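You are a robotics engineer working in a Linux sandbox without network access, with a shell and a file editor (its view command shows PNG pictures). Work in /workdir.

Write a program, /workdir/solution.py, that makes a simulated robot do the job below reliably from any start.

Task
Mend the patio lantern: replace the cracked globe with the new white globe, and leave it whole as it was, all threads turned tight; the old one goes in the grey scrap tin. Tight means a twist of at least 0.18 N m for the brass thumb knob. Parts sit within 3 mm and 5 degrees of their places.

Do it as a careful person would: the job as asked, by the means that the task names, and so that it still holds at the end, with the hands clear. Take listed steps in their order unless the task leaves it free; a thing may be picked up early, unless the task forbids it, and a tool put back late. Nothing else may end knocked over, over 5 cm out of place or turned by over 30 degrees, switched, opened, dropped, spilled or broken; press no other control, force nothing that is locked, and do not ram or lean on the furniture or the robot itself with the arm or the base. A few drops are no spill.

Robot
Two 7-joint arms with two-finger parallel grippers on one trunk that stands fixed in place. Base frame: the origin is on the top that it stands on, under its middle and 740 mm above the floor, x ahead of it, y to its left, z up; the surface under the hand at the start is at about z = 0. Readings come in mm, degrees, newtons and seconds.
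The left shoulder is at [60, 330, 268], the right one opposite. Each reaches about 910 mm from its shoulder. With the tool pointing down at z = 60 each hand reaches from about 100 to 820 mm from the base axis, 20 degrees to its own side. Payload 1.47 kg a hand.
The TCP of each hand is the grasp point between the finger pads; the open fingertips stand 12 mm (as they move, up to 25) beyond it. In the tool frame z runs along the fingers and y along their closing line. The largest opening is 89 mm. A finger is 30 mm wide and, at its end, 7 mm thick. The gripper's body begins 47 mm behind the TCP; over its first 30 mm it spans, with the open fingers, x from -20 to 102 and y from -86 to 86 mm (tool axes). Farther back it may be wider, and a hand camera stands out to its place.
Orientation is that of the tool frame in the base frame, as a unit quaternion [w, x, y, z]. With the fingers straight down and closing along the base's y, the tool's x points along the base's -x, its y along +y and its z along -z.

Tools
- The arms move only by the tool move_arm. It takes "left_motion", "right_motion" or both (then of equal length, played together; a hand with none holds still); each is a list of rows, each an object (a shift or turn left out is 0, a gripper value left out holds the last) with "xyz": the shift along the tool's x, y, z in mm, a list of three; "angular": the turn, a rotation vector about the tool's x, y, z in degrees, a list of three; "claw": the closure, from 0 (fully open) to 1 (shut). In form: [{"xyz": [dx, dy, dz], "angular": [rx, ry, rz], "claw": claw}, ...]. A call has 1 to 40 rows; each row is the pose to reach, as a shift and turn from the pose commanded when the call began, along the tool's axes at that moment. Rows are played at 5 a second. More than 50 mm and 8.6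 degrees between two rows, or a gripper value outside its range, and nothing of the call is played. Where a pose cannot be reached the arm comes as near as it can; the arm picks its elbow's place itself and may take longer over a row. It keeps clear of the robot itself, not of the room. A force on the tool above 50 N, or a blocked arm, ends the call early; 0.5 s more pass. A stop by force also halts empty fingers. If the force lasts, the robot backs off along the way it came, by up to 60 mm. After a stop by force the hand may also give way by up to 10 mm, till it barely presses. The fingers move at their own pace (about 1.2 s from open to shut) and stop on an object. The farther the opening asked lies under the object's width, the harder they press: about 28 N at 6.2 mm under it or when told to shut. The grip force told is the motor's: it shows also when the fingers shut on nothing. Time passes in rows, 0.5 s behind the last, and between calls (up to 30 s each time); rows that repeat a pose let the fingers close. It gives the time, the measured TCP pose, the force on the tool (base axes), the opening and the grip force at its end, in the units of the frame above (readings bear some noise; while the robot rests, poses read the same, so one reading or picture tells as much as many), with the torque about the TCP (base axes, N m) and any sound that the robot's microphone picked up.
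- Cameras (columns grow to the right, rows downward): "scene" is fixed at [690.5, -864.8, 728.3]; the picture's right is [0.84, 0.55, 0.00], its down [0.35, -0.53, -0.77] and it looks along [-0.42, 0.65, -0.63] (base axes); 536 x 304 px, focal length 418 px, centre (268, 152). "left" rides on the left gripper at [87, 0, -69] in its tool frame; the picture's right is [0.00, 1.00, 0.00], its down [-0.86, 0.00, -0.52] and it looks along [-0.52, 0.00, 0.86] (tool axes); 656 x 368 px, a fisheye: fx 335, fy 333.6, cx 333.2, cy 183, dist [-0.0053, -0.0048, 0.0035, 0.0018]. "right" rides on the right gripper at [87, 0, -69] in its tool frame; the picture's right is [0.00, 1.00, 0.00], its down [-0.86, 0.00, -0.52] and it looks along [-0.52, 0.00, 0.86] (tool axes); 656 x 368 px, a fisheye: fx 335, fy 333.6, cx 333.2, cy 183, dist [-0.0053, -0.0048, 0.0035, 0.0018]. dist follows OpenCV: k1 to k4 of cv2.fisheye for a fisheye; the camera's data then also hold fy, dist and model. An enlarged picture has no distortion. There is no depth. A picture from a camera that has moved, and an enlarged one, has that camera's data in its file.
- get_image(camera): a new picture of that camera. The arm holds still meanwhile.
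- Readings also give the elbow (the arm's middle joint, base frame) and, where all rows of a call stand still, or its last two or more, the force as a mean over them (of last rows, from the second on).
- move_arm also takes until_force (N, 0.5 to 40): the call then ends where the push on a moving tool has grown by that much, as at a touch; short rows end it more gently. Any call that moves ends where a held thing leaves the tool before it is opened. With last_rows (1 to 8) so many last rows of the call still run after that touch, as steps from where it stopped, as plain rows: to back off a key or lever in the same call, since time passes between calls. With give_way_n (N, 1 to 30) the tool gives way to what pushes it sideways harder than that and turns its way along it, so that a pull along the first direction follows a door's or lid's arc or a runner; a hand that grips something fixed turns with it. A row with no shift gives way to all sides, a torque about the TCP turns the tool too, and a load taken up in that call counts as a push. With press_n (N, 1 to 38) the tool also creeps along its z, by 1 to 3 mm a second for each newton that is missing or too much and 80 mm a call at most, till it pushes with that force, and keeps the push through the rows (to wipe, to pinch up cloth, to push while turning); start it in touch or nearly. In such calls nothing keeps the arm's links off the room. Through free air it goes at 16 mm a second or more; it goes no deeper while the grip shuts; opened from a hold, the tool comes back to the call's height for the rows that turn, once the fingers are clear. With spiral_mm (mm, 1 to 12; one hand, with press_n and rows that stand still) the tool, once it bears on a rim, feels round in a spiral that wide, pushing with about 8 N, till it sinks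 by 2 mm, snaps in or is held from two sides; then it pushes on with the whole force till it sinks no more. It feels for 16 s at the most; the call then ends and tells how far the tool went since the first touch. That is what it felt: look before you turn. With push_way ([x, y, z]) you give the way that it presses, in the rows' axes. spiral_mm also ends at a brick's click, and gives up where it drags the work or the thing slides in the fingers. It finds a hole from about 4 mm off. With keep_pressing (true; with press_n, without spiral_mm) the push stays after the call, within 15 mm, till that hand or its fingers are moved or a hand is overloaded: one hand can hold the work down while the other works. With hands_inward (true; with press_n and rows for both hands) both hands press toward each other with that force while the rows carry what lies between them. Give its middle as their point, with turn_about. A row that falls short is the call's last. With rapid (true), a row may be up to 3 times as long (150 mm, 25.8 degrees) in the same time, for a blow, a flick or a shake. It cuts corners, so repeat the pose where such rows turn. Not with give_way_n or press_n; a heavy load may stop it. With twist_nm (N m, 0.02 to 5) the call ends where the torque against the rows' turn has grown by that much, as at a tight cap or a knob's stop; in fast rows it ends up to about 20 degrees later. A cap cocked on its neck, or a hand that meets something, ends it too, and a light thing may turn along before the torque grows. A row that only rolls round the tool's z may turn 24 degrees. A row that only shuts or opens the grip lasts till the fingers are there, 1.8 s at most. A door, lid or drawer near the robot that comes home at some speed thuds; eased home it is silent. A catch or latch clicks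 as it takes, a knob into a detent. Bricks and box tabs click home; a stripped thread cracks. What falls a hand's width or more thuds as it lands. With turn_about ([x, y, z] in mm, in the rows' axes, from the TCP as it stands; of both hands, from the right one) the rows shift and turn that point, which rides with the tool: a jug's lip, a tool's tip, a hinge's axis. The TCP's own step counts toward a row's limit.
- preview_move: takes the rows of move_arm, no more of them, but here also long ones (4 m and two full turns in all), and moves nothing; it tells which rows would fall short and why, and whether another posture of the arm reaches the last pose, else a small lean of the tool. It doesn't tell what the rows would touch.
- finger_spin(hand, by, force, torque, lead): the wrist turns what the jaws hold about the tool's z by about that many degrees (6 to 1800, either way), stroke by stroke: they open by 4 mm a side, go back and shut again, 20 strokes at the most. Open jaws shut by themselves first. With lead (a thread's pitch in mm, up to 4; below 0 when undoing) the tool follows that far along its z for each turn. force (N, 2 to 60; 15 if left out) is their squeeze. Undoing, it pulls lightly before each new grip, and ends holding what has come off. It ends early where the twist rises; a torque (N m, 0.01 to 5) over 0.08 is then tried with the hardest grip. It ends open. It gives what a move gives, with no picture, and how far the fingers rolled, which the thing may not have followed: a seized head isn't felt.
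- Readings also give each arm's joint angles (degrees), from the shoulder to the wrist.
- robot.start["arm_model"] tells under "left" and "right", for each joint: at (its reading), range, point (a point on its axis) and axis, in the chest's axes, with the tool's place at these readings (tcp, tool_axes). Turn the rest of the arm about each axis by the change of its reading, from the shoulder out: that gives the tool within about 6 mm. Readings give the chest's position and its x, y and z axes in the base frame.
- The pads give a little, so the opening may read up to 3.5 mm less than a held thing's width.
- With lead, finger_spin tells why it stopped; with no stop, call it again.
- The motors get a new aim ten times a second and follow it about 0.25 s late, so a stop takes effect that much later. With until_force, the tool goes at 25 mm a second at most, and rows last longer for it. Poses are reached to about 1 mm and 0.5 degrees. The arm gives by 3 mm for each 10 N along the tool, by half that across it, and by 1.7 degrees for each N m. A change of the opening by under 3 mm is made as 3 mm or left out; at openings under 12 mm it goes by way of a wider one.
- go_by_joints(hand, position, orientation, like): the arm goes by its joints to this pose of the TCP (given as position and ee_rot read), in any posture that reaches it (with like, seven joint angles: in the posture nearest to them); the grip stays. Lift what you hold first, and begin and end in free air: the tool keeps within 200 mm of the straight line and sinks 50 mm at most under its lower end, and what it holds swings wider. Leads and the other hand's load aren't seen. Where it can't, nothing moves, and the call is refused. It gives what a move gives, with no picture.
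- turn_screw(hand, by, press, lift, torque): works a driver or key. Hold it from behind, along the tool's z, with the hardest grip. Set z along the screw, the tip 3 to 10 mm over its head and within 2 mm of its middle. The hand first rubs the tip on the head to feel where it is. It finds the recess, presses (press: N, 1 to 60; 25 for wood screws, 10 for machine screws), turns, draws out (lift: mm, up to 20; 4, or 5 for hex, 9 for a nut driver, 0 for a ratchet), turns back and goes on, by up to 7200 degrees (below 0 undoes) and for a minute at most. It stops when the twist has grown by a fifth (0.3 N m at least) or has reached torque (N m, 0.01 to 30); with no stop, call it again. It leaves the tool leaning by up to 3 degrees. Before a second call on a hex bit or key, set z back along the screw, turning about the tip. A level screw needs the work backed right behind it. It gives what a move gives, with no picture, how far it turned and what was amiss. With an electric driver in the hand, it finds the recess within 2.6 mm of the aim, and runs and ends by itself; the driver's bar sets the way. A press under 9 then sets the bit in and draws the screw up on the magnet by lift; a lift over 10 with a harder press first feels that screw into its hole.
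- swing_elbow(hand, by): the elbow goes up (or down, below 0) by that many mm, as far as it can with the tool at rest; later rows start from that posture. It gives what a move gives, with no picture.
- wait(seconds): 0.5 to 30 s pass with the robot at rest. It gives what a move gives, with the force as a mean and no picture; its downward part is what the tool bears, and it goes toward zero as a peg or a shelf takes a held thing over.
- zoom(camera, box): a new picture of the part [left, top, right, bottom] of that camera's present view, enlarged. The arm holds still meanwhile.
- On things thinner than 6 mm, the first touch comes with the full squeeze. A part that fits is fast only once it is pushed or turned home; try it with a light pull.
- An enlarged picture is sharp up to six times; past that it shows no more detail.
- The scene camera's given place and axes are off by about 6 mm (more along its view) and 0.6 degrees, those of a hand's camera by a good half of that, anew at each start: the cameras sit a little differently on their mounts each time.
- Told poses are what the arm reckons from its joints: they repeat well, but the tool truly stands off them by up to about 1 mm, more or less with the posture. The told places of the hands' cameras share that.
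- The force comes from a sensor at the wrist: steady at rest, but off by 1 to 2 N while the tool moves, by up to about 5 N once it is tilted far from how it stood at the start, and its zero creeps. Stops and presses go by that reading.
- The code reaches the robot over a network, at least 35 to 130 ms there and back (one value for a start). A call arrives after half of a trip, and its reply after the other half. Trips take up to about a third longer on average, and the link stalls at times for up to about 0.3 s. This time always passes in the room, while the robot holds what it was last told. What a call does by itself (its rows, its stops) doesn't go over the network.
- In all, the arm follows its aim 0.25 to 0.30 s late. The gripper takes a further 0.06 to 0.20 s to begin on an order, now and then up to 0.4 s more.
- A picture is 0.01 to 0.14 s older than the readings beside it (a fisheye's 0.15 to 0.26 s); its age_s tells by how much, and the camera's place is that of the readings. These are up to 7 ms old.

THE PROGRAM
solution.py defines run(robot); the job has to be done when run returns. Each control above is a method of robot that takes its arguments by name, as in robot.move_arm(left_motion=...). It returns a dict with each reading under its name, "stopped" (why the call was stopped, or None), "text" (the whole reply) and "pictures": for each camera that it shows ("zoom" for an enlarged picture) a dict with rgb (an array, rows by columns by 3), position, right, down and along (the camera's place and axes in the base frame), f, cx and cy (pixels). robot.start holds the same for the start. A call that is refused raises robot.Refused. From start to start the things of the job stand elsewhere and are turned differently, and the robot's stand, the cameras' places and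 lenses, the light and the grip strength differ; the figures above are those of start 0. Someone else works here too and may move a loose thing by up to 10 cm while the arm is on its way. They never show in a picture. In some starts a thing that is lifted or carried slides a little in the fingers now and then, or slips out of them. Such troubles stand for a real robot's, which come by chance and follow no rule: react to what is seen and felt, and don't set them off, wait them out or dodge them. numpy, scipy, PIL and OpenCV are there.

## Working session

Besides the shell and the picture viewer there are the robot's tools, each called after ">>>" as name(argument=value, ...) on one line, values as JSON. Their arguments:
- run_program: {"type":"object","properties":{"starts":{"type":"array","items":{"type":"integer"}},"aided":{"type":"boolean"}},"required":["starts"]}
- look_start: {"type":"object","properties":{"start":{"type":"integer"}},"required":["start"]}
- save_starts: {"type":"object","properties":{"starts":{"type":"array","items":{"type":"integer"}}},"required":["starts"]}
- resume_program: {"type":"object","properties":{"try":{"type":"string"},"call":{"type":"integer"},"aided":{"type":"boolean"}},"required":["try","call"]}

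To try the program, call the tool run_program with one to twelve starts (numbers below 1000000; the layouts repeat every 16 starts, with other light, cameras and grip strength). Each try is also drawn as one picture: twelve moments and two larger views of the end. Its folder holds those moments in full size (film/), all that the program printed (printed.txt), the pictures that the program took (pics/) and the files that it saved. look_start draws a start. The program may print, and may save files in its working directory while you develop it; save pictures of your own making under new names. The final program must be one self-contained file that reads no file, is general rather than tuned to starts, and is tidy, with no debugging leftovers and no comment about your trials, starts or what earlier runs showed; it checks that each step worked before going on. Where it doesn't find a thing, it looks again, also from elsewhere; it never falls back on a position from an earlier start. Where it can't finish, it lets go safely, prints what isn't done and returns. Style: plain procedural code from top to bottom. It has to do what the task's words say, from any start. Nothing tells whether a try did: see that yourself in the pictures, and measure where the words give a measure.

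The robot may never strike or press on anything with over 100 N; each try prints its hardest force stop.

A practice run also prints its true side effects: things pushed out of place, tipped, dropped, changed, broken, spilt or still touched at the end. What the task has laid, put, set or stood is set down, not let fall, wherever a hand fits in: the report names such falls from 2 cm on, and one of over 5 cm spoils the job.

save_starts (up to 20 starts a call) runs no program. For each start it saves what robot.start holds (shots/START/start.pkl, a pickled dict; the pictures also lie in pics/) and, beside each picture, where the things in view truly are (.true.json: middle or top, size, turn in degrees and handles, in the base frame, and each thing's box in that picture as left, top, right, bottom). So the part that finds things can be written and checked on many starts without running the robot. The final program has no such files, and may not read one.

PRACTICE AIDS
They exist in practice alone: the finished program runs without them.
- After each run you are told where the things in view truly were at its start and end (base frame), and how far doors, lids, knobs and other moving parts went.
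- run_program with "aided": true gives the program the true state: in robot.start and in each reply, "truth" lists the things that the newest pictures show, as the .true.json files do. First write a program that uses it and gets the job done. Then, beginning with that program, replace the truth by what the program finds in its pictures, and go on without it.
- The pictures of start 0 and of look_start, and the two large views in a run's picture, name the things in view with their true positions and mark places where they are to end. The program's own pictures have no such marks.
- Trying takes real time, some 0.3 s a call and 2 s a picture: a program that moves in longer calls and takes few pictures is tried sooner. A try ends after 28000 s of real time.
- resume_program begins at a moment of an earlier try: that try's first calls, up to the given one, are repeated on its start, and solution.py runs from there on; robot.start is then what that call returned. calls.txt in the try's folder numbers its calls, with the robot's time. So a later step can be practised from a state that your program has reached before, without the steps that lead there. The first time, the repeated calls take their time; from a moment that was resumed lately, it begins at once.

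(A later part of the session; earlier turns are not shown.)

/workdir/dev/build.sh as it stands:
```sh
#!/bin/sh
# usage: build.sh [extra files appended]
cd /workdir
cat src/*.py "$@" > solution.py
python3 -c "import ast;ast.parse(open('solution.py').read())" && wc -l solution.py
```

>>> run_program(starts=[2174,2164,2169,2171,2162], aided=true)

```text
start 2174: the program ran to its end; ended at 1261 s after 678 calls; force stops 0; side effects: none; picture: runs/067_start2174/film.png
truly, at the start (base frame, mm): lantern base middle [536.0, 217.0, 74.0], turned 82.0 degrees; new white globe middle [402.0, -103.0, 35.0], turned -41.0 degrees; wire guard middle [536.0, 217.0, 82.0], turned 82.0 degrees; lantern hood middle [536.0, 217.0, 131.0], turned 82.0 degrees; brass thumb knob middle [536.0, 217.0, 151.0], turned 82.0 degrees; cracked globe middle [536.0, 217.0, 79.0], turned 82.0 degrees; lantern scrap top [800.0, -20.0, 4.0], turned 180.0 degrees; lantern leaflet middle [680.0, -276.0, 133.0], turned -171.0 degrees
truly, at the end (base frame, mm): lantern base middle [532.0, 224.0, 74.0], turned 93.0 degrees; new white globe middle [532.0, 224.0, 79.0], turned 5.0 degrees; wire guard middle [532.0, 224.0, 82.0], turned 95.0 degrees; lantern hood middle [533.0, 224.0, 131.0], turned 101.0 degrees; brass thumb knob middle [532.0, 224.0, 151.0], turned 34.0 degrees; cracked globe middle [800.0, -22.0, 39.0], turned 103.0 degrees; lantern scrap top [800.0, -20.0, 4.0], turned 180.0 degrees

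start 2164: the program ran to its end; ended at 1043 s after 571 calls; force stops 0; side effects: none; picture: runs/067_start2164/film.png
truly, at the start (base frame, mm): lantern base middle [555.0, -119.0, 74.0], turned -107.0 degrees; new white globe middle [662.0, -231.0, 35.0], turned 7.0 degrees; wire guard middle [555.0, -119.0, 82.0], turned -107.0 degrees; lantern hood middle [555.0, -119.0, 131.0], turned -107.0 degrees; brass thumb knob middle [555.0, -119.0, 151.0], turned -107.0 degrees; cracked globe middle [555.0, -119.0, 79.0], turned -107.0 degrees; lantern scrap top [200.0, 20.0, 4.0], turned 0.0 degrees; grey scrap tin middle [200.0, 20.0, 15.0], turned 0.0 degrees; lantern leaflet middle [360.0, 325.0, 133.0], turned 12.0 degrees
truly, at the end (base frame, mm): lantern base middle [549.0, -121.0, 74.0], turned -121.0 degrees; new white globe middle [549.0, -121.0, 79.0], turned 5.0 degrees; wire guard middle [549.0, -121.0, 82.0], turned -122.0 degrees; lantern hood middle [550.0, -121.0, 131.0], turned -94.0 degrees; brass thumb knob middle [549.0, -121.0, 151.0], turned -57.0 degrees; cracked globe middle [201.0, 21.0, 39.0], turned -60.0 degrees; lantern scrap top [200.0, 20.0, 4.0], turned 0.0 degrees

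start 2169: the program ran to its end; ended at 980 s after 545 calls; force stops 0; side effects: none; picture: runs/067_start2169/film.png
truly, at the start (base frame, mm): lantern base middle [568.0, -305.0, 74.0], turned -63.0 degrees; new white globe middle [726.0, -52.0, 35.0], turned 1.0 degrees; wire guard middle [568.0, -305.0, 82.0], turned -63.0 degrees; lantern hood middle [568.0, -305.0, 131.0], turned -63.0 degrees; brass thumb knob middle [568.0, -305.0, 151.0], turned -63.0 degrees; cracked globe middle [568.0, -305.0, 79.0], turned -63.0 degrees; lantern scrap top [300.0, 20.0, 4.0], turned 0.0 degrees; grey scrap tin middle [300.0, 20.0, 15.0], turned 0.0 degrees
truly, at the end (base frame, mm): lantern base middle [559.0, -300.0, 74.0], turned -71.0 degrees; new white globe middle [558.0, -300.0, 79.0], turned -24.0 degrees; wire guard middle [559.0, -300.0, 82.0], turned -74.0 degrees; lantern hood middle [559.0, -299.0, 131.0], turned -42.0 degrees; brass thumb knob middle [559.0, -300.0, 151.0], turned 8.0 degrees; cracked globe middle [300.0, 22.0, 39.0], turned -14.0 degrees; lantern scrap top [300.0, 20.0, 4.0], turned 0.0 degrees

start 2171: the program ran to its end; ended at 1158 s after 607 calls; force stops 0; side effects: none; picture: runs/067_start2171/film.png
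truly, at the start (base frame, mm): lantern base middle [237.0, 108.0, 74.0], turned 48.0 degrees; new white globe middle [519.0, -103.0, 35.0], turned -68.0 degrees; wire guard middle [237.0, 108.0, 82.0], turned 48.0 degrees; lantern hood middle [237.0, 108.0, 131.0], turned 48.0 degrees; brass thumb knob middle [237.0, 108.0, 151.0], turned 48.0 degrees; cracked globe middle [237.0, 108.0, 79.0], turned 48.0 degrees; lantern scrap top [800.0, -20.0, 4.0], turned 180.0 degrees
truly, at the end (base frame, mm): lantern base middle [232.0, 95.0, 74.0], turned 43.0 degrees; new white globe middle [232.0, 95.0, 79.0], turned -32.0 degrees; wire guard middle [231.0, 96.0, 82.0], turned 44.0 degrees; lantern hood middle [232.0, 95.0, 131.0], turned 74.0 degrees; brass thumb knob middle [232.0, 95.0, 151.0], turned -124.0 degrees; cracked globe middle [802.0, -20.0, 39.0], turned 33.0 degrees; lantern scrap top [800.0, -20.0, 4.0], turned 180.0 degrees

start 2162: the program ran to its end; ended at 1164 s after 620 calls; force stops 0; side effects: none; picture: runs/067_start2162/film.png
truly, at the start (base frame, mm): lantern base middle [473.0, 282.0, 74.0], turned 80.0 degrees; new white globe middle [546.0, 124.0, 35.0], turned -10.0 degrees; wire guard middle [473.0, 282.0, 82.0], turned 80.0 degrees; lantern hood middle [473.0, 282.0, 131.0], turned 80.0 degrees; brass thumb knob middle [473.0, 282.0, 151.0], turned 80.0 degrees; cracked globe middle [473.0, 282.0, 79.0], turned 80.0 degrees; lantern scrap top [800.0, -20.0, 4.0], turned 180.0 degrees; lantern leaflet middle [654.0, -266.0, 133.0], turned -179.0 degrees
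truly, at the end (base frame, mm): lantern base middle [466.0, 285.0, 74.0], turned 84.0 degrees; new white globe middle [466.0, 284.0, 79.0], turned 10.0 degrees; wire guard middle [466.0, 284.0, 82.0], turned 84.0 degrees; lantern hood middle [466.0, 285.0, 131.0], turned 118.0 degrees; brass thumb knob middle [466.0, 285.0, 151.0], turned 162.0 degrees; cracked globe middle [801.0, -21.0, 39.0], turned 108.0 degrees; lantern scrap top [800.0, -20.0, 4.0], turned 180.0 degrees
```

```bash
cd /workdir; sh dev/build.sh; for d in runs/067_*; do echo == $d; grep -i "trying\|SPOILT [kn]\|find_part\|stopped\|^done\|CRASH" $d/log.txt | cut -c1-110; done
```

```text
1940 solution.py
== runs/067_start2162
SPOILT knob way 94 dist 62.6 tilt 90 base off [1.3 0.1] 80.0
trying again: laid on purpose
#191 t300 find_part True sh0.89 [0.5 0.9 0.0] knob err[-0.3 -1.6 0.6] tilt 88.7/90
#217 t368 find_part True sh0.90 [-0.3 1.0 0.0] knob err[-0.6 -1.7 0.7] tilt 89.4/90
#242 t437 find_part True sh0.95 [-0.9 -0.5 0.0] knob err[-1.0 -2.1 0.4] tilt 89.4/90
SPOILT knob way 23 dist 66.1 tilt 85 base off [1.1 0.6] 80.0
trying again: laid on purpose
#296 t557 find_part True sh0.89 [-0.3 -1.0 0.1] knob err[-1.0 -1.4 1.3] tilt 84.6/85
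SPOILT knob [-270.6 -250.5 0.0]
trying again: the knob is not where it was
#433 t809 find_part False sh0.89 [0.0 0.0 1.0] knob err[-272.6 -252.6 -0.5] tilt 0.0/0
#439 t826 find_part False sh0.89 [0.0 0.0 1.0] knob err[-272.6 -252.6 -0.5] tilt 0.0/0
#445 t842 find_part False sh0.89 [0.0 0.0 1.0] knob err[-272.6 -252.6 -0.5] tilt 0.0/0
#452 t860 find_part False sh0.89 [0.0 0.0 1.0] knob err[-272.6 -252.6 -0.5] tilt 0.0/0
#458 t880 find_part False sh0.89 [0.0 0.0 1.0] knob err[-272.6 -252.6 -0.5] tilt 0.0/0
#466 t899 find_part False sh0.89 [0.0 0.0 1.0] knob err[-272.6 -252.6 -0.5] tilt 0.0/0
#472 t917 find_part False sh0.89 [0.0 0.0 1.0] knob err[-272.6 -252.6 -0.5] tilt 0.0/0
#484 t950 find_part True sh1.04 [0.0 -0.0 1.0] knob err[-1.4 -1.1 -0.8] tilt 0.0/0
done: the lantern is whole with its new globe, and the cracked one is in the tin
== runs/067_start2164
SPOILT knob way 35 dist 66.9 tilt 85 base off [0.2 -0.1] -107.0
trying again: laid on purpose
#180 t292 find_part True sh0.91 [-0.6 0.8 0.1] knob err[0.6 0.0 1.0] tilt 85.1/85
   !! 207 357.3 ['stopped in row 23 (right hand): the held thing left the tool; the commanded pose is now the 
trying again: the knob slipped out
#223 t397 find_part True sh1.02 [0.0 -0.0 -1.0] knob err[0.1 0.5 -0.6] tilt 180.0/180
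#249 t460 find_part True sh0.94 [1.0 -0.3 0.0] knob err[0.7 0.6 1.0] tilt 87.3/88
SPOILT knob [263.0 -209.6 0.0]
trying again: the knob is not where it was
#372 t673 find_part False sh0.94 [0.0 0.0 1.0] knob err[262.2 -208.9 -0.5] tilt 0.0/0
#382 t691 find_part False sh0.94 [0.0 0.0 1.0] knob err[262.2 -208.9 -0.5] tilt 0.0/0
#389 t707 find_part False sh0.94 [0.0 0.0 1.0] knob err[262.2 -208.9 -0.5] tilt 0.0/0
#395 t723 find_part False sh0.94 [0.0 0.0 1.0] knob err[262.2 -208.9 -0.5] tilt 0.0/0
#401 t740 find_part False sh0.94 [0.0 0.0 1.0] knob err[262.2 -208.9 -0.5] tilt 0.0/0
#407 t757 find_part False sh0.94 [0.0 0.0 1.0] knob err[262.2 -208.9 -0.5] tilt 0.0/0
#413 t770 find_part False sh0.94 [0.0 0.0 1.0] knob err[262.2 -208.9 -0.5] tilt 0.0/0
#419 t786 find_part False sh0.94 [0.0 0.0 1.0] knob err[262.2 -208.9 -0.5] tilt 0.0/0
#431 t819 find_part True sh1.02 [-0.0 0.0 1.0] knob err[0.9 0.1 -0.8] tilt 0.0/0
done: the lantern is whole with its new globe, and the cracked one is in the tin
== runs/067_start2169
SPOILT knob way -46 dist 63.5 tilt 85 base off [-0.4 1.3] -66.0
trying again: laid on purpose
#179 t299 find_part True sh0.87 [-0.3 1.0 0.1] knob err[0.9 -0.2 0.9] tilt 85.0/85
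trying again: the fingers missed the knob
#230 t407 find_part True sh0.91 [-0.0 -0.0 1.0] knob err[1.4 0.5 -0.9] tilt 0.0/0
SPOILT knob [209.6 -272.5 0.0]
trying again: the knob is not where it was
#345 t602 find_part False sh0.91 [-0.0 -0.0 1.0] knob err[211.0 -272.0 -0.5] tilt 0.0/0
#351 t615 find_part False sh0.91 [-0.0 -0.0 1.0] knob err[211.0 -272.0 -0.5] tilt 0.0/0
#357 t631 find_part False sh0.91 [-0.0 -0.0 1.0] knob err[211.0 -272.0 -0.5] tilt 0.0/0
#363 t648 find_part False sh0.91 [-0.0 -0.0 1.0] knob err[211.0 -272.0 -0.5] tilt 0.0/0
#369 t665 find_part False sh0.91 [-0.0 -0.0 1.0] knob err[211.0 -272.0 -0.5] tilt 0.0/0
#375 t682 find_part False sh0.91 [-0.0 -0.0 1.0] knob err[211.0 -272.0 -0.5] tilt 0.0/0
#381 t699 find_part False sh0.91 [-0.0 -0.0 1.0] knob err[211.0 -272.0 -0.5] tilt 0.0/0
#389 t717 find_part False sh0.91 [-0.0 -0.0 1.0] knob err[211.0 -272.0 -0.5] tilt 0.0/0
#395 t734 find_part False sh0.91 [-0.0 -0.0 1.0] knob err[211.0 -272.0 -0.5] tilt 0.0/0
#407 t766 find_part True sh1.00 [-0.0 -0.0 1.0] knob err[1.4 0.6 -1.3] tilt 0.0/0
done: the lantern is whole with its new globe, and the cracked one is in the tin
== runs/067_start2171
SPOILT knob way -93 dist 62.0 tilt 90 base off [-0.1 -0.0] 48.0
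trying again: laid on purpose
#179 t292 find_part True sh0.73 [1.0 -0.1 0.0] knob err[-1.4 -0.2 -2.5] tilt 89.3/90
#205 t358 find_part True sh0.92 [1.0 -0.0 0.0] knob err[-1.5 -0.3 0.2] tilt 89.9/90
SPOILT knob way -59 dist 66.5 tilt 85 base off [0.2 -0.9] 48.0
trying again: laid on purpose
#259 t492 find_part True sh0.76 [1.0 0.2 0.1] knob err[-1.0 0.0 -1.1] tilt 83.1/85
SPOILT knob [4.3 -305.0 0.0]
trying again: the knob is not where it was
#394 t728 find_part False sh0.76 [0.0 0.0 1.0] knob err[4.2 -305.1 -0.5] tilt 0.0/0
#400 t746 find_part False sh0.76 [0.0 0.0 1.0] knob err[4.2 -305.1 -0.5] tilt 0.0/0
#406 t763 find_part False sh0.76 [0.0 0.0 1.0] knob err[4.2 -305.1 -0.5] tilt 0.0/0
#412 t780 find_part False sh0.76 [0.0 0.0 1.0] knob err[4.2 -305.1 -0.5] tilt 0.0/0
#418 t797 find_part False sh0.76 [0.0 0.0 1.0] knob err[4.2 -305.1 -0.5] tilt 0.0/0
#426 t813 find_part False sh0.76 [0.0 0.0 1.0] knob err[4.2 -305.1 -0.5] tilt 0.0/0
#432 t830 find_part False sh0.76 [0.0 0.0 1.0] knob err[4.2 -305.1 -0.5] tilt 0.0/0
#438 t847 find_part False sh0.76 [0.0 0.0 1.0] knob err[4.2 -305.1 -0.5] tilt 0.0/0
#444 t862 find_part False sh0.76 [0.0 0.0 1.0] knob err[4.2 -305.1 -0.5] tilt 0.0/0
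#452 t882 find_part False sh0.76 [0.0 0.0 1.0] knob err[4.2 -305.1 -0.5] tilt 0.0/0
#464 t915 find_part True sh0.71 [0.0 0.1 1.0] knob err[-1.3 -0.2 -2.6] tilt 5.0/0
done: the lantern is whole with its new globe, and the cracked one is in the tin
== runs/067_start2174
SPOILT knob way 83 dist 61.8 tilt 90 base off [0.6 -0.2] 84.0
trying again: laid on purpose
#187 t302 find_part True sh0.92 [0.8 0.6 0.0] knob err[-0.8 -1.1 0.3] tilt 89.4/90
#212 t364 find_part True sh0.83 [0.8 0.6 0.0] knob err[-0.4 -0.3 0.6] tilt 88.9/90
SPOILT knob way -51 dist 63.1 tilt 88 base off [0.4 0.2] 84.0
trying again: laid on purpose
#264 t484 find_part True sh0.94 [0.2 -1.0 0.0] knob err[-0.6 -0.9 1.0] tilt 87.2/88
SPOILT knob [-174.3 302.7 0.0]
trying again: the knob is not where it was
#394 t714 find_part False sh0.94 [0.0 0.0 1.0] knob err[-176.4 302.1 -0.5] tilt 0.0/0
#400 t731 find_part False sh0.94 [0.0 0.0 1.0] knob err[-176.4 302.1 -0.5] tilt 0.0/0
#406 t748 find_part False sh0.94 [0.0 0.0 1.0] knob err[-176.4 302.1 -0.5] tilt 0.0/0
#412 t765 find_part False sh0.94 [0.0 0.0 1.0] knob err[-176.4 302.1 -0.5] tilt 0.0/0
#432 t795 find_part False sh0.94 [0.0 0.0 1.0] knob err[-176.4 302.1 -0.5] tilt 0.0/0
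#454 t830 find_part False sh0.94 [0.0 0.0 1.0] knob err[-176.4 302.1 -0.5] tilt 0.0/0
#460 t848 find_part False sh0.94 [0.0 0.0 1.0] knob err[-176.4 302.1 -0.5] tilt 0.0/0
#469 t869 find_part False sh0.94 [0.0 0.0 1.0] knob err[-176.4 302.1 -0.5] tilt 0.0/0
#475 t886 find_part False sh0.94 [0.0 0.0 1.0] knob err[-176.4 302.1 -0.5] tilt 0.0/0
#481 t904 find_part False sh0.94 [0.0 0.0 1.0] knob err[-176.4 302.1 -0.5] tilt 0.0/0
#487 t920 find_part False sh0.94 [0.0 0.0 1.0] knob err[-176.4 302.1 -0.5] tilt 0.0/0
#493 t937 find_part False sh0.94 [0.0 0.0 1.0] knob err[-176.4 302.1 -0.5] tilt 0.0/0
#501 t957 find_part False sh0.94 [0.0 0.0 1.0] knob err[-176.4 302.1 -0.5] tilt 0.0/0
#524 t991 find_part False sh0.94 [0.0 0.0 1.0] knob err[-176.4 302.1 -0.5] tilt 0.0/0
#531 t1009 find_part False sh0.94 [0.0 0.0 1.0] knob err[-176.4 302.1 -0.5] tilt 0.0/0
#537 t1026 find_part False sh0.94 [0.0 0.0 1.0] knob err[-176.4 302.1 -0.5] tilt 0.0/0
#549 t1060 find_part True sh0.89 [0.0 0.0 1.0] knob err[-1.2 -0.6 -1.0] tilt 0.0/0
done: the lantern is whole with its new globe, and the cracked one is in the tin
```

```bash
cd /workdir; cp -r src bak/src_0410; cp solution.py bak/solution_068.py; grep -n -i "open(\|pickle\|truth\|print(" solution.py; grep -n "#.*\(trial\|earlier\|start [0-9]\|runs\b\)" solution.py; awk 'length>120' solution.py | wc -l
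```

```text
1821:            print("trying again:", last)
1936:        print("done: the lantern is whole with its new globe, and the cracked one is in the tin")
1938:        print("stopped: %s. Not done: %s" % (trouble, "; ".join(step[0] for step in steps)))
0
```

>>> run_program(starts=[7200,7201,7202,7203,7204,7205,7206,7207,7208,7209,7210,7211])

```text
start 7200: the program ran to its end; ended at 563 s after 360 calls; force stops 0; side effects: none; picture: runs/068_start7200/film.png
truly, at the start (base frame, mm): lantern base middle [411.0, -463.0, 74.0], turned -177.0 degrees; new white globe middle [497.0, -229.0, 35.0], turned -18.0 degrees; wire guard middle [411.0, -463.0, 82.0], turned -177.0 degrees; lantern hood middle [411.0, -463.0, 131.0], turned -177.0 degrees; brass thumb knob middle [411.0, -463.0, 151.0], turned -177.0 degrees; cracked globe middle [411.0, -463.0, 79.0], turned -177.0 degrees; lantern scrap top [226.0, 14.0, 4.0], turned -45.0 degrees; grey scrap tin middle [226.0, 14.0, 15.0], turned -45.0 degrees; lantern leaflet middle [583.0, -19.0, 133.0], turned -31.0 degrees
truly, at the end (base frame, mm): lantern base middle [399.0, -460.0, 74.0], turned -168.0 degrees; new white globe middle [399.0, -460.0, 79.0], turned -44.0 degrees; wire guard middle [400.0, -460.0, 82.0], turned -171.0 degrees; lantern hood middle [399.0, -460.0, 131.0], turned -122.0 degrees; brass thumb knob middle [399.0, -460.0, 151.0], turned -115.0 degrees; cracked globe middle [230.0, 17.0, 39.0], turned -92.0 degrees; lantern scrap top [226.0, 14.0, 4.0], turned -45.0 degrees
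done: the lantern is whole with its new globe, and the cracked one is in the tin

start 7201: the program ran to its end; ended at 598 s after 385 calls; force stops 0; side effects: none; picture: runs/068_start7201/film.png
truly, at the start (base frame, mm): lantern base middle [686.0, -191.0, 74.0], turned -82.0 degrees; new white globe middle [798.0, 72.0, 35.0], turned 34.0 degrees; wire guard middle [686.0, -191.0, 82.0], turned -82.0 degrees; lantern hood middle [686.0, -191.0, 131.0], turned -82.0 degrees; brass thumb knob middle [686.0, -191.0, 151.0], turned -82.0 degrees; cracked globe middle [686.0, -191.0, 79.0], turned -82.0 degrees; lantern scrap top [300.0, 20.0, 4.0], turned 0.0 degrees; grey scrap tin middle [300.0, 20.0, 15.0], turned 0.0 degrees
truly, at the end (base frame, mm): lantern base middle [683.0, -193.0, 74.0], turned -77.0 degrees; new white globe middle [683.0, -192.0, 79.0], turned -8.0 degrees; wire guard middle [684.0, -192.0, 82.0], turned -78.0 degrees; lantern hood middle [684.0, -192.0, 131.0], turned -59.0 degrees; brass thumb knob middle [683.0, -193.0, 151.0], turned -33.0 degrees; cracked globe middle [299.0, 24.0, 39.0], turned -38.0 degrees; lantern scrap top [300.0, 20.0, 4.0], turned 0.0 degrees
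done: the lantern is whole with its new globe, and the cracked one is in the tin

start 7202: the program ran to its end; ended at 911 s after 493 calls; force stops 0; side effects: none; picture: runs/068_start7202/film.png
truly, at the start (base frame, mm): lantern base middle [473.0, 282.0, 74.0], turned 80.0 degrees; new white globe middle [546.0, 124.0, 35.0], turned -10.0 degrees; wire guard middle [473.0, 282.0, 82.0], turned 80.0 degrees; lantern hood middle [473.0, 282.0, 131.0], turned 80.0 degrees; brass thumb knob middle [473.0, 282.0, 151.0], turned 80.0 degrees; cracked globe middle [473.0, 282.0, 79.0], turned 80.0 degrees; lantern scrap top [800.0, -20.0, 4.0], turned 180.0 degrees; lantern leaflet middle [654.0, -266.0, 133.0], turned -179.0 degrees
truly, at the end (base frame, mm): lantern base middle [470.0, 284.0, 74.0], turned 85.0 degrees; new white globe middle [470.0, 284.0, 79.0], turned 11.0 degrees; wire guard middle [470.0, 283.0, 82.0], turned 78.0 degrees; lantern hood middle [470.0, 283.0, 131.0], turned 137.0 degrees; brass thumb knob middle [470.0, 284.0, 151.0], turned -47.0 degrees; cracked globe middle [799.0, -21.0, 39.0], turned 107.0 degrees; lantern scrap top [800.0, -20.0, 4.0], turned 180.0 degrees
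trying again: the knob slipped out
trying again: the guard slipped out
trying again: the hood slipped out
done: the lantern is whole with its new globe, and the cracked one is in the tin

start 7203: the program ran to its end; ended at 952 s after 519 calls; force stops 0; side effects: none; picture: runs/068_start7203/film.png
truly, at the start (base frame, mm): lantern base middle [172.0, -136.0, 74.0], turned -130.0 degrees; new white globe middle [408.0, -148.0, 35.0], turned -77.0 degrees; wire guard middle [172.0, -136.0, 82.0], turned -130.0 degrees; lantern hood middle [172.0, -136.0, 131.0], turned -130.0 degrees; brass thumb knob middle [172.0, -136.0, 151.0], turned -130.0 degrees; cracked globe middle [172.0, -136.0, 79.0], turned -130.0 degrees; lantern scrap top [370.0, 250.0, 4.0], turned -90.0 degrees; lantern leaflet middle [591.0, -60.0, 133.0], turned -94.0 degrees; grey scrap tin middle [370.0, 250.0, 15.0], turned -90.0 degrees
truly, at the end (base frame, mm): lantern base middle [172.0, -132.0, 74.0], turned -129.0 degrees; new white globe middle [172.0, -131.0, 79.0], turned -99.0 degrees; wire guard middle [172.0, -132.0, 82.0], turned -129.0 degrees; lantern hood middle [173.0, -132.0, 131.0], turned -103.0 degrees; brass thumb knob middle [172.0, -132.0, 151.0], turned 9.0 degrees; cracked globe middle [370.0, 250.0, 39.0], turned -65.0 degrees; lantern scrap top [370.0, 250.0, 4.0], turned -90.0 degrees
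trying again: the knob slipped out
trying again: the knob slipped out
done: the lantern is whole with its new globe, and the cracked one is in the tin

start 7204: the program ran to its end; ended at 609 s after 386 calls; force stops 0; side effects: none; picture: runs/068_start7204/film.png
truly, at the start (base frame, mm): lantern base middle [555.0, -119.0, 74.0], turned -107.0 degrees; new white globe middle [662.0, -231.0, 35.0], turned 7.0 degrees; wire guard middle [555.0, -119.0, 82.0], turned -107.0 degrees; lantern hood middle [555.0, -119.0, 131.0], turned -107.0 degrees; brass thumb knob middle [555.0, -119.0, 151.0], turned -107.0 degrees; cracked globe middle [555.0, -119.0, 79.0], turned -107.0 degrees; lantern scrap top [200.0, 20.0, 4.0], turned 0.0 degrees; lantern leaflet middle [360.0, 325.0, 133.0], turned 12.0 degrees; grey scrap tin middle [200.0, 20.0, 15.0], turned 0.0 degrees
truly, at the end (base frame, mm): lantern base middle [548.0, -120.0, 74.0], turned -109.0 degrees; new white globe middle [548.0, -120.0, 79.0], turned 18.0 degrees; wire guard middle [548.0, -120.0, 82.0], turned -110.0 degrees; lantern hood middle [548.0, -120.0, 131.0], turned -103.0 degrees; brass thumb knob middle [548.0, -120.0, 151.0], turned -63.0 degrees; cracked globe middle [200.0, 23.0, 39.0], turned -60.0 degrees; lantern scrap top [200.0, 20.0, 4.0], turned 0.0 degrees
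done: the lantern is whole with its new globe, and the cracked one is in the tin

start 7205: the program ran to its end; ended at 575 s after 355 calls; force stops 0; side effects: none; picture: runs/068_start7205/film.png
truly, at the start (base frame, mm): lantern base middle [314.0, -326.0, 74.0], turned 177.0 degrees; new white globe middle [375.0, -169.0, 35.0], turned -166.0 degrees; wire guard middle [314.0, -326.0, 82.0], turned 177.0 degrees; lantern hood middle [314.0, -326.0, 131.0], turned 177.0 degrees; brass thumb knob middle [314.0, -326.0, 151.0], turned 177.0 degrees; cracked globe middle [314.0, -326.0, 79.0], turned 177.0 degrees; lantern scrap top [370.0, 250.0, 4.0], turned -90.0 degrees; lantern leaflet middle [589.0, -54.0, 133.0], turned -96.0 degrees
truly, at the end (base frame, mm): lantern base middle [301.0, -320.0, 74.0], turned 171.0 degrees; new white globe middle [302.0, -321.0, 79.0], turned 161.0 degrees; wire guard middle [302.0, -320.0, 82.0], turned 170.0 degrees; lantern hood middle [302.0, -320.0, 131.0], turned -171.0 degrees; brass thumb knob middle [301.0, -320.0, 151.0], turned -59.0 degrees; cracked globe middle [373.0, 252.0, 39.0], turned -121.0 degrees; lantern scrap top [370.0, 250.0, 4.0], turned -90.0 degrees
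done: the lantern is whole with its new globe, and the cracked one is in the tin

start 7206: the program ran to its end; ended at 604 s after 390 calls; force stops 0; side effects: none; picture: runs/068_start7206/film.png
truly, at the start (base frame, mm): lantern base middle [386.0, 208.0, 74.0], turned 66.0 degrees; new white globe middle [432.0, 96.0, 35.0], turned -92.0 degrees; wire guard middle [386.0, 208.0, 82.0], turned 66.0 degrees; lantern hood middle [386.0, 208.0, 131.0], turned 66.0 degrees; brass thumb knob middle [386.0, 208.0, 151.0], turned 66.0 degrees; cracked globe middle [386.0, 208.0, 79.0], turned 66.0 degrees; lantern scrap top [800.0, -20.0, 4.0], turned 180.0 degrees
truly, at the end (base frame, mm): lantern base middle [375.0, 211.0, 74.0], turned 73.0 degrees; new white globe middle [376.0, 211.0, 79.0], turned -88.0 degrees; wire guard middle [376.0, 211.0, 82.0], turned 89.0 degrees; lantern hood middle [375.0, 210.0, 131.0], turned -177.0 degrees; brass thumb knob middle [375.0, 211.0, 151.0], turned 157.0 degrees; cracked globe middle [801.0, -18.0, 39.0], turned 107.0 degrees; lantern scrap top [800.0, -20.0, 4.0], turned 180.0 degrees
done: the lantern is whole with its new globe, and the cracked one is in the tin

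start 7207: the program ran to its end; ended at 571 s after 368 calls; force stops 0; side effects: none; picture: runs/068_start7207/film.png
truly, at the start (base frame, mm): lantern base middle [437.0, 253.0, 74.0], turned 43.0 degrees; new white globe middle [337.0, 26.0, 35.0], turned 20.0 degrees; wire guard middle [437.0, 253.0, 82.0], turned 43.0 degrees; lantern hood middle [437.0, 253.0, 131.0], turned 43.0 degrees; brass thumb knob middle [437.0, 253.0, 151.0], turned 43.0 degrees; cracked globe middle [437.0, 253.0, 79.0], turned 43.0 degrees; lantern scrap top [800.0, -20.0, 4.0], turned 180.0 degrees; lantern leaflet middle [472.0, -314.0, 133.0], turned -161.0 degrees
truly, at the end (base frame, mm): lantern base middle [428.0, 255.0, 74.0], turned 50.0 degrees; new white globe middle [429.0, 254.0, 79.0], turned 61.0 degrees; wire guard middle [430.0, 254.0, 82.0], turned 49.0 degrees; lantern hood middle [429.0, 255.0, 131.0], turned 84.0 degrees; brass thumb knob middle [428.0, 255.0, 151.0], turned -155.0 degrees; cracked globe middle [800.0, -20.0, 39.0], turned 76.0 degrees; lantern scrap top [800.0, -20.0, 4.0], turned 180.0 degrees
done: the lantern is whole with its new globe, and the cracked one is in the tin

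start 7208: the program ran to its end; ended at 2088 s after 1728 calls; force stops 0; side effects: none; picture: runs/068_start7208/film.png
truly, at the start (base frame, mm): lantern base middle [164.0, -194.0, 74.0], turned -131.0 degrees; new white globe middle [345.0, -194.0, 35.0], turned 4.0 degrees; wire guard middle [164.0, -194.0, 82.0], turned -131.0 degrees; lantern hood middle [164.0, -194.0, 131.0], turned -131.0 degrees; brass thumb knob middle [164.0, -194.0, 151.0], turned -131.0 degrees; cracked globe middle [164.0, -194.0, 79.0], turned -131.0 degrees; lantern scrap top [370.0, 150.0, 4.0], turned -90.0 degrees; lantern leaflet middle [649.0, -43.0, 133.0], turned -85.0 degrees; grey scrap tin middle [370.0, 150.0, 15.0], turned -90.0 degrees
truly, at the end (base frame, mm): lantern base middle [166.0, -177.0, 74.0], turned -123.0 degrees; new white globe middle [167.0, -177.0, 79.0], turned -14.0 degrees; wire guard middle [166.0, -177.0, 82.0], turned -138.0 degrees; lantern hood middle [167.0, -177.0, 131.0], turned -93.0 degrees; brass thumb knob middle [166.0, -177.0, 151.0], turned 13.0 degrees; cracked globe middle [373.0, 151.0, 39.0], turned -58.0 degrees; lantern scrap top [370.0, 150.0, 4.0], turned -90.0 degrees
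done: the lantern is whole with its new globe, and the cracked one is in the tin

start 7209: the program ran to its end; ended at 690 s after 419 calls; force stops 0; side effects: none; picture: runs/068_start7209/film.png
truly, at the start (base frame, mm): lantern base middle [568.0, -304.0, 74.0], turned -63.0 degrees; new white globe middle [726.0, -52.0, 35.0], turned 1.0 degrees; wire guard middle [568.0, -304.0, 82.0], turned -63.0 degrees; lantern hood middle [568.0, -304.0, 131.0], turned -63.0 degrees; brass thumb knob middle [568.0, -304.0, 151.0], turned -63.0 degrees; cracked globe middle [568.0, -304.0, 79.0], turned -63.0 degrees; lantern scrap top [300.0, 20.0, 4.0], turned 0.0 degrees; grey scrap tin middle [300.0, 20.0, 15.0], turned 0.0 degrees; lantern leaflet middle [431.0, 325.0, 133.0], turned -11.0 degrees
truly, at the end (base frame, mm): lantern base middle [563.0, -302.0, 74.0], turned -62.0 degrees; new white globe middle [563.0, -302.0, 79.0], turned -15.0 degrees; wire guard middle [564.0, -302.0, 82.0], turned -63.0 degrees; lantern hood middle [563.0, -302.0, 131.0], turned -34.0 degrees; brass thumb knob middle [563.0, -302.0, 151.0], turned 43.0 degrees; cracked globe middle [301.0, 22.0, 39.0], turned -9.0 degrees; lantern scrap top [300.0, 20.0, 4.0], turned 0.0 degrees
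trying again: the knob slipped out
done: the lantern is whole with its new globe, and the cracked one is in the tin

start 7210: the program ran to its end; ended at 685 s after 404 calls; force stops 0; side effects: none; picture: runs/068_start7210/film.png
truly, at the start (base frame, mm): lantern base middle [627.0, -292.0, 74.0], turned -74.0 degrees; new white globe middle [669.0, 117.0, 35.0], turned 164.0 degrees; wire guard middle [627.0, -292.0, 82.0], turned -74.0 degrees; lantern hood middle [627.0, -292.0, 131.0], turned -74.0 degrees; brass thumb knob middle [627.0, -292.0, 151.0], turned -74.0 degrees; cracked globe middle [627.0, -292.0, 79.0], turned -74.0 degrees; lantern scrap top [300.0, 20.0, 4.0], turned 0.0 degrees; grey scrap tin middle [300.0, 20.0, 15.0], turned 0.0 degrees; lantern leaflet middle [420.0, 357.0, 133.0], turned -5.0 degrees
truly, at the end (base frame, mm): lantern base middle [620.0, -286.0, 74.0], turned -71.0 degrees; new white globe middle [619.0, -286.0, 79.0], turned 134.0 degrees; wire guard middle [619.0, -286.0, 82.0], turned -75.0 degrees; lantern hood middle [621.0, -286.0, 131.0], turned -35.0 degrees; brass thumb knob middle [620.0, -286.0, 151.0], turned -6.0 degrees; cracked globe middle [300.0, 23.0, 39.0], turned -21.0 degrees; lantern scrap top [300.0, 20.0, 4.0], turned 0.0 degrees
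trying again: the guard is not where it was
done: the lantern is whole with its new globe, and the cracked one is in the tin

start 7211: the program ran to its end; ended at 579 s after 373 calls; force stops 0; side effects: none; picture: runs/068_start7211/film.png
truly, at the start (base frame, mm): lantern base middle [237.0, 108.0, 74.0], turned 48.0 degrees; new white globe middle [519.0, -103.0, 35.0], turned -68.0 degrees; wire guard middle [237.0, 108.0, 82.0], turned 48.0 degrees; lantern hood middle [237.0, 108.0, 131.0], turned 48.0 degrees; brass thumb knob middle [237.0, 108.0, 151.0], turned 48.0 degrees; cracked globe middle [237.0, 108.0, 79.0], turned 48.0 degrees; lantern scrap top [800.0, -20.0, 4.0], turned 180.0 degrees
truly, at the end (base frame, mm): lantern base middle [234.0, 96.0, 74.0], turned 60.0 degrees; new white globe middle [234.0, 96.0, 79.0], turned -18.0 degrees; wire guard middle [233.0, 97.0, 82.0], turned 60.0 degrees; lantern hood middle [234.0, 97.0, 131.0], turned 92.0 degrees; brass thumb knob middle [234.0, 96.0, 151.0], turned 116.0 degrees; cracked globe middle [799.0, -19.0, 39.0], turned 36.0 degrees; lantern scrap top [800.0, -20.0, 4.0], turned 180.0 degrees
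done: the lantern is whole with its new globe, and the cracked one is in the tin
```

```bash
cd /workdir; cmp solution.py bak/solution_068.py && echo final-in-place; awk '{n=$NF; if(n!=p){if(p!="")printf "%s@%s:%s x%d; ",s,t,substr(p,1,4),c; p=n; s=$1; t=int($2); c=0} c++} END{print s,t,p,c}' runs/068_start7208/calls.txt | cut -c1-5000
```

```text
final-in-place
1@5:move x1; 2@7:go_b x1; 3@8:move x1; 4@8:get_ x1; 5@11:move x1; 6@11:get_ x1; 7@14:move x1; 8@14:get_ x1; 9@16:go_b x1; 10@17:move x1; 11@17:get_ x1; 12@20:move x1; 13@20:get_ x1; 14@24:move x1; 15@24:get_ x1; 16@33:move x2; 18@35:zoom x1; 19@36:move x2; 21@37:zoom x1; 22@39:move x2; 24@40:zoom x1; 25@47:move x2; 27@49:zoom x1; 28@50:move x19; 47@76:zoom x1; 48@77:move x14; 62@92:zoom x1; 63@94:move x13; 76@108:zoom x1; 77@109:move x14; 91@124:zoom x1; 92@126:move x15; 107@143:zoom x1; 108@145:move x14; 122@160:zoom x1; 123@162:move x14; 137@177:zoom x1; 138@178:move x12; 150@191:zoom x1; 151@193:move x12; 163@205:zoom x1; 164@207:move x15; 179@223:zoom x1; 180@225:move x13; 193@239:zoom x1; 194@241:move x14; 208@256:zoom x1; 209@257:move x11; 220@269:zoom x1; 221@271:move x13; 234@286:zoom x1; 235@288:move x12; 247@301:zoom x1; 248@303:move x12; 260@317:zoom x1; 261@319:move x11; 272@330:zoom x1; 273@332:move x12; 285@345:zoom x1; 286@346:move x13; 299@360:zoom x1; 300@362:move x13; 313@376:zoom x1; 314@378:move x11; 325@389:zoom x1; 326@391:move x14; 340@406:zoom x1; 341@408:move x12; 353@420:zoom x1; 354@422:move x13; 367@436:zoom x1; 368@438:move x13; 381@451:zoom x1; 382@453:move x13; 395@467:zoom x1; 396@469:move x14; 410@484:zoom x1; 411@486:move x12; 423@500:zoom x1; 424@502:move x15; 439@518:zoom x1; 440@520:move x13; 453@534:zoom x1; 454@536:move x9; 463@545:zoom x1; 464@547:move x11; 475@559:zoom x1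; 476@560:move x11; 487@572:zoom x1; 488@574:move x11; 499@586:zoom x1; 500@588:move x11; 511@599:zoom x1; 512@601:move x13; 525@614:zoom x1; 526@616:move x12; 538@629:zoom x1; 539@630:move x13; 552@644:zoom x1; 553@646:move x13; 566@660:zoom x1; 567@662:move x13; 580@676:zoom x1; 581@677:move x13; 594@691:zoom x1; 595@693:move x13; 608@707:zoom x1; 609@708:move x12; 621@721:zoom x1; 622@723:move x12; 634@735:zoom x1; 635@737:move x12; 647@750:zoom x1; 648@752:move x10; 658@762:zoom x1; 659@764:move x9; 668@773:zoom x1; 669@775:move x12; 681@787:zoom x1; 682@789:move x12; 694@802:zoom x1; 695@804:move x13; 708@817:zoom x1; 709@819:move x12; 721@832:zoom x1; 722@833:move x14; 736@848:zoom x1; 737@850:move x12; 749@863:zoom x1; 750@865:move x10; 760@876:zoom x1; 761@877:move x14; 775@892:zoom x1; 776@894:move x15; 791@910:zoom x1; 792@912:move x12; 804@925:zoom x1; 805@926:move x10; 815@937:zoom x1; 816@939:move x9; 825@948:zoom x1; 826@949:move x9; 835@959:zoom x1; 836@960:move x13; 849@976:zoom x1; 850@978:move x14; 864@993:zoom x1; 865@995:move x15; 880@1011:zoom x1; 881@1013:move x11; 892@1024:zoom x1; 893@1026:move x14; 907@1041:zoom x1; 908@1043:move x13; 921@1056:zoom x1; 922@1058:move x10; 932@1068:zoom x1; 933@1070:move x11; 944@1081:zoom x1; 945@1083:move x12; 957@1096:zoom x1; 958@1098:move x14; 972@1113:zoom x1; 973@1115:move x11; 984@1126:zoom x1; 985@1128:move x13; 998@1142:zoom x1; 999@1143:move x13; 1012@1157:zoom x1; 1013@1159:move x11; 1024@1170:zoom x1; 1025@1172:move x13; 1038@1186:zoom x1; 1039@1188:move x12; 1051@1201:zoom x1; 1052@1203:move x16; 1068@1220:zoom x1; 1069@1222:move x11; 1080@1233:zoom x1; 1081@1235:move x11; 1092@1247:zoom x1; 1093@1248:move x12; 1105@1261:zoom x1; 1106@1263:move x12; 1118@1276:zoom x1; 1119@1278:move x15; 1134@1294:zoom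 x1; 1135@1296:move x9; 1144@1305:zoom x1; 1145@1307:move x14; 1159@1322:zoom x1; 1160@1324:move x14; 1174@1339:zoom x1; 1175@1340:move x12; 1187@1355:zoom x1; 1188@1356:move x11; 1199@1368:zoom x1; 1200@1370:move x13; 1213@1384:zoom x1; 1214@1386:move x12; 1226@1399:zoom x1; 1227@1400:move x14; 1241@1416:zoom x1; 1242@1418:move x12; 1254@1430:zoom x1; 1255@1432:move x10; 1265@1444:zoom x1; 1266@1446:move x14; 1280@1461:zoom x1; 1281@1462:move x12; 1293@1475:zoom x1; 1294@1476:move x13; 1307@1490:zoom x1; 1308@1492:move x12; 1320@1504:zoom x1; 1321@1506:move x10; 1331@1516:zoom x1; 1332@1518:move x11; 1343@1530:zoom x1; 1344@1531:move x9; 1353@1541:zoom x1; 1354@1542:move x14; 1368@1557:zoom x1; 1369@1559:move x9; 1378@1568:zoom x1; 1379@1570:move x12; 1391@1582:zoom x1; 1392@1584:move x14; 1406@1599:zoom x1; 1407@1601:move x9; 1416@1610:zoom x1; 1417@1612:move x11; 1428@1627:zoom x1; 1429@1628:move x5; 1434@1635:zoom x1; 1435@1638:move x1; 1436@1638:zoom x1; 1437@1640:move x5; 1442@1650:zoom x1; 1443@1651:move x5; 1448@1658:zoom x1; 1449@1662:move x1; 1450@1662:zoom x1; 1451@1665:move x5; 1456@1677:zoom x1; 1457@1678:move x5; 1462@1685:zoom x1; 1463@1688:move x1; 1464@1688:zoom x1; 1465@1691:move x6; 1471@1706:get_ x1; 1472@1706:zoom x1; 1473@1708:move x5; 1478@1715:zoom x1; 1479@1719:move x1; 1480@1719:zoom x1; 1481@1721:move x6; 1487@1730:zoom x1; 1488@1732:move x2; 1490@1734:zoom x1; 1491@1735:move x6; 1497@1743:zoom x1; 1498@1746:move x1; 1499@1746:zoom x1; 1500@1747:move x6; 1506@1757:zoom x1; 1507@1760:move x3; 1510@1763:zoom x1; 1511@1766:move x5; 1516@1776:zoom x1; 1517@1781:move x1; 1518@1781:zoom x1; 1519@1783:move x6; 1525@1792:zoom x1; 1526@1794:move x7; 1533@1804:zoom x1; 1534@1807:move x1; 1535@1807:zoom x1; 1536@1809:
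```

View /workdir/runs/068_start7208/film.png

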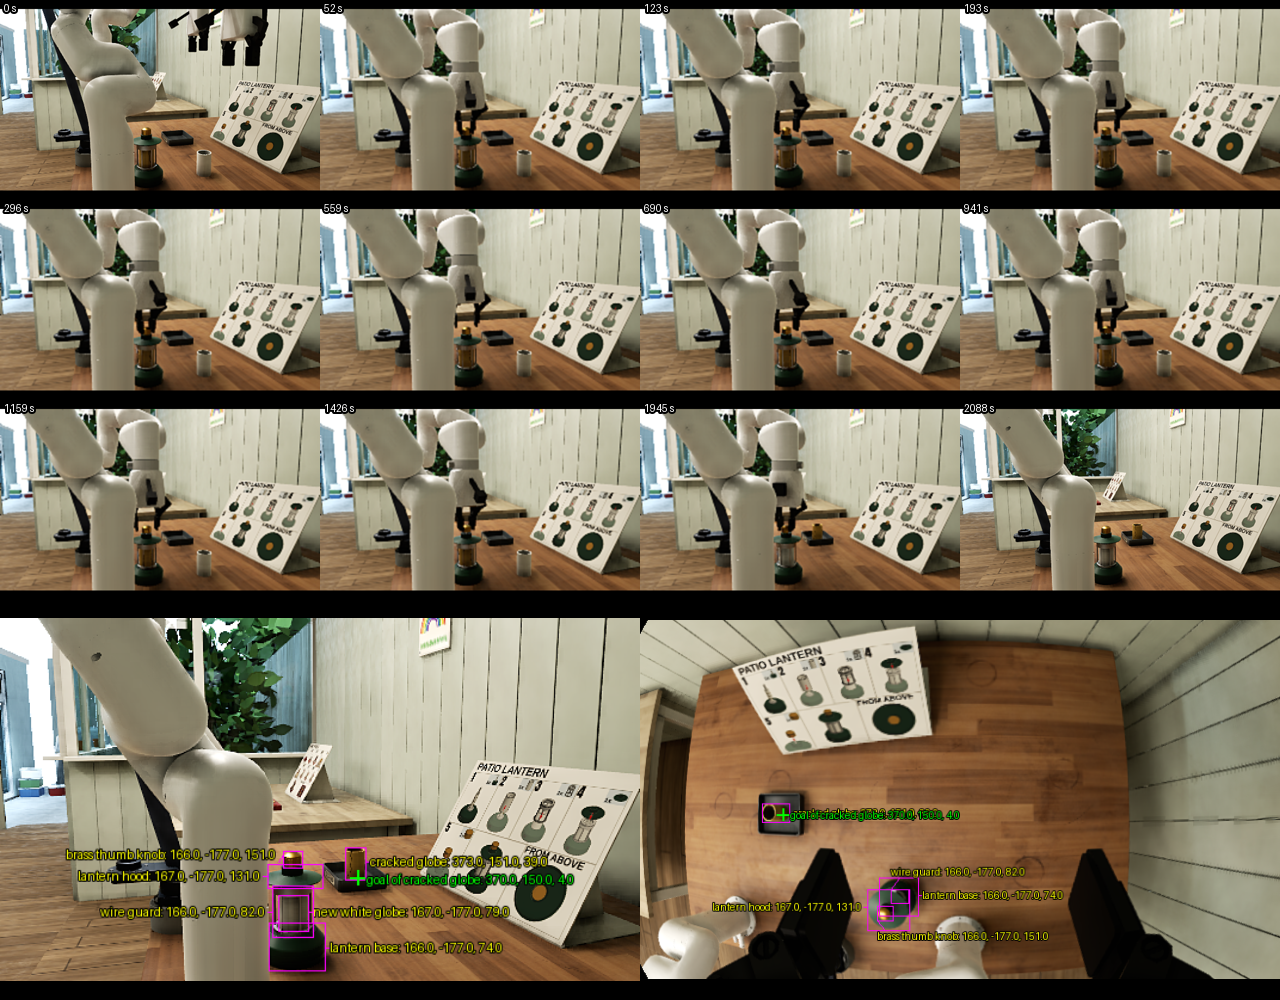

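>>> save_starts(starts=[7208])

```text
shots/7208: start.pkl, pics/000_scene.true.json, pics/000_right.true.json, pics/000_left.true.json
```

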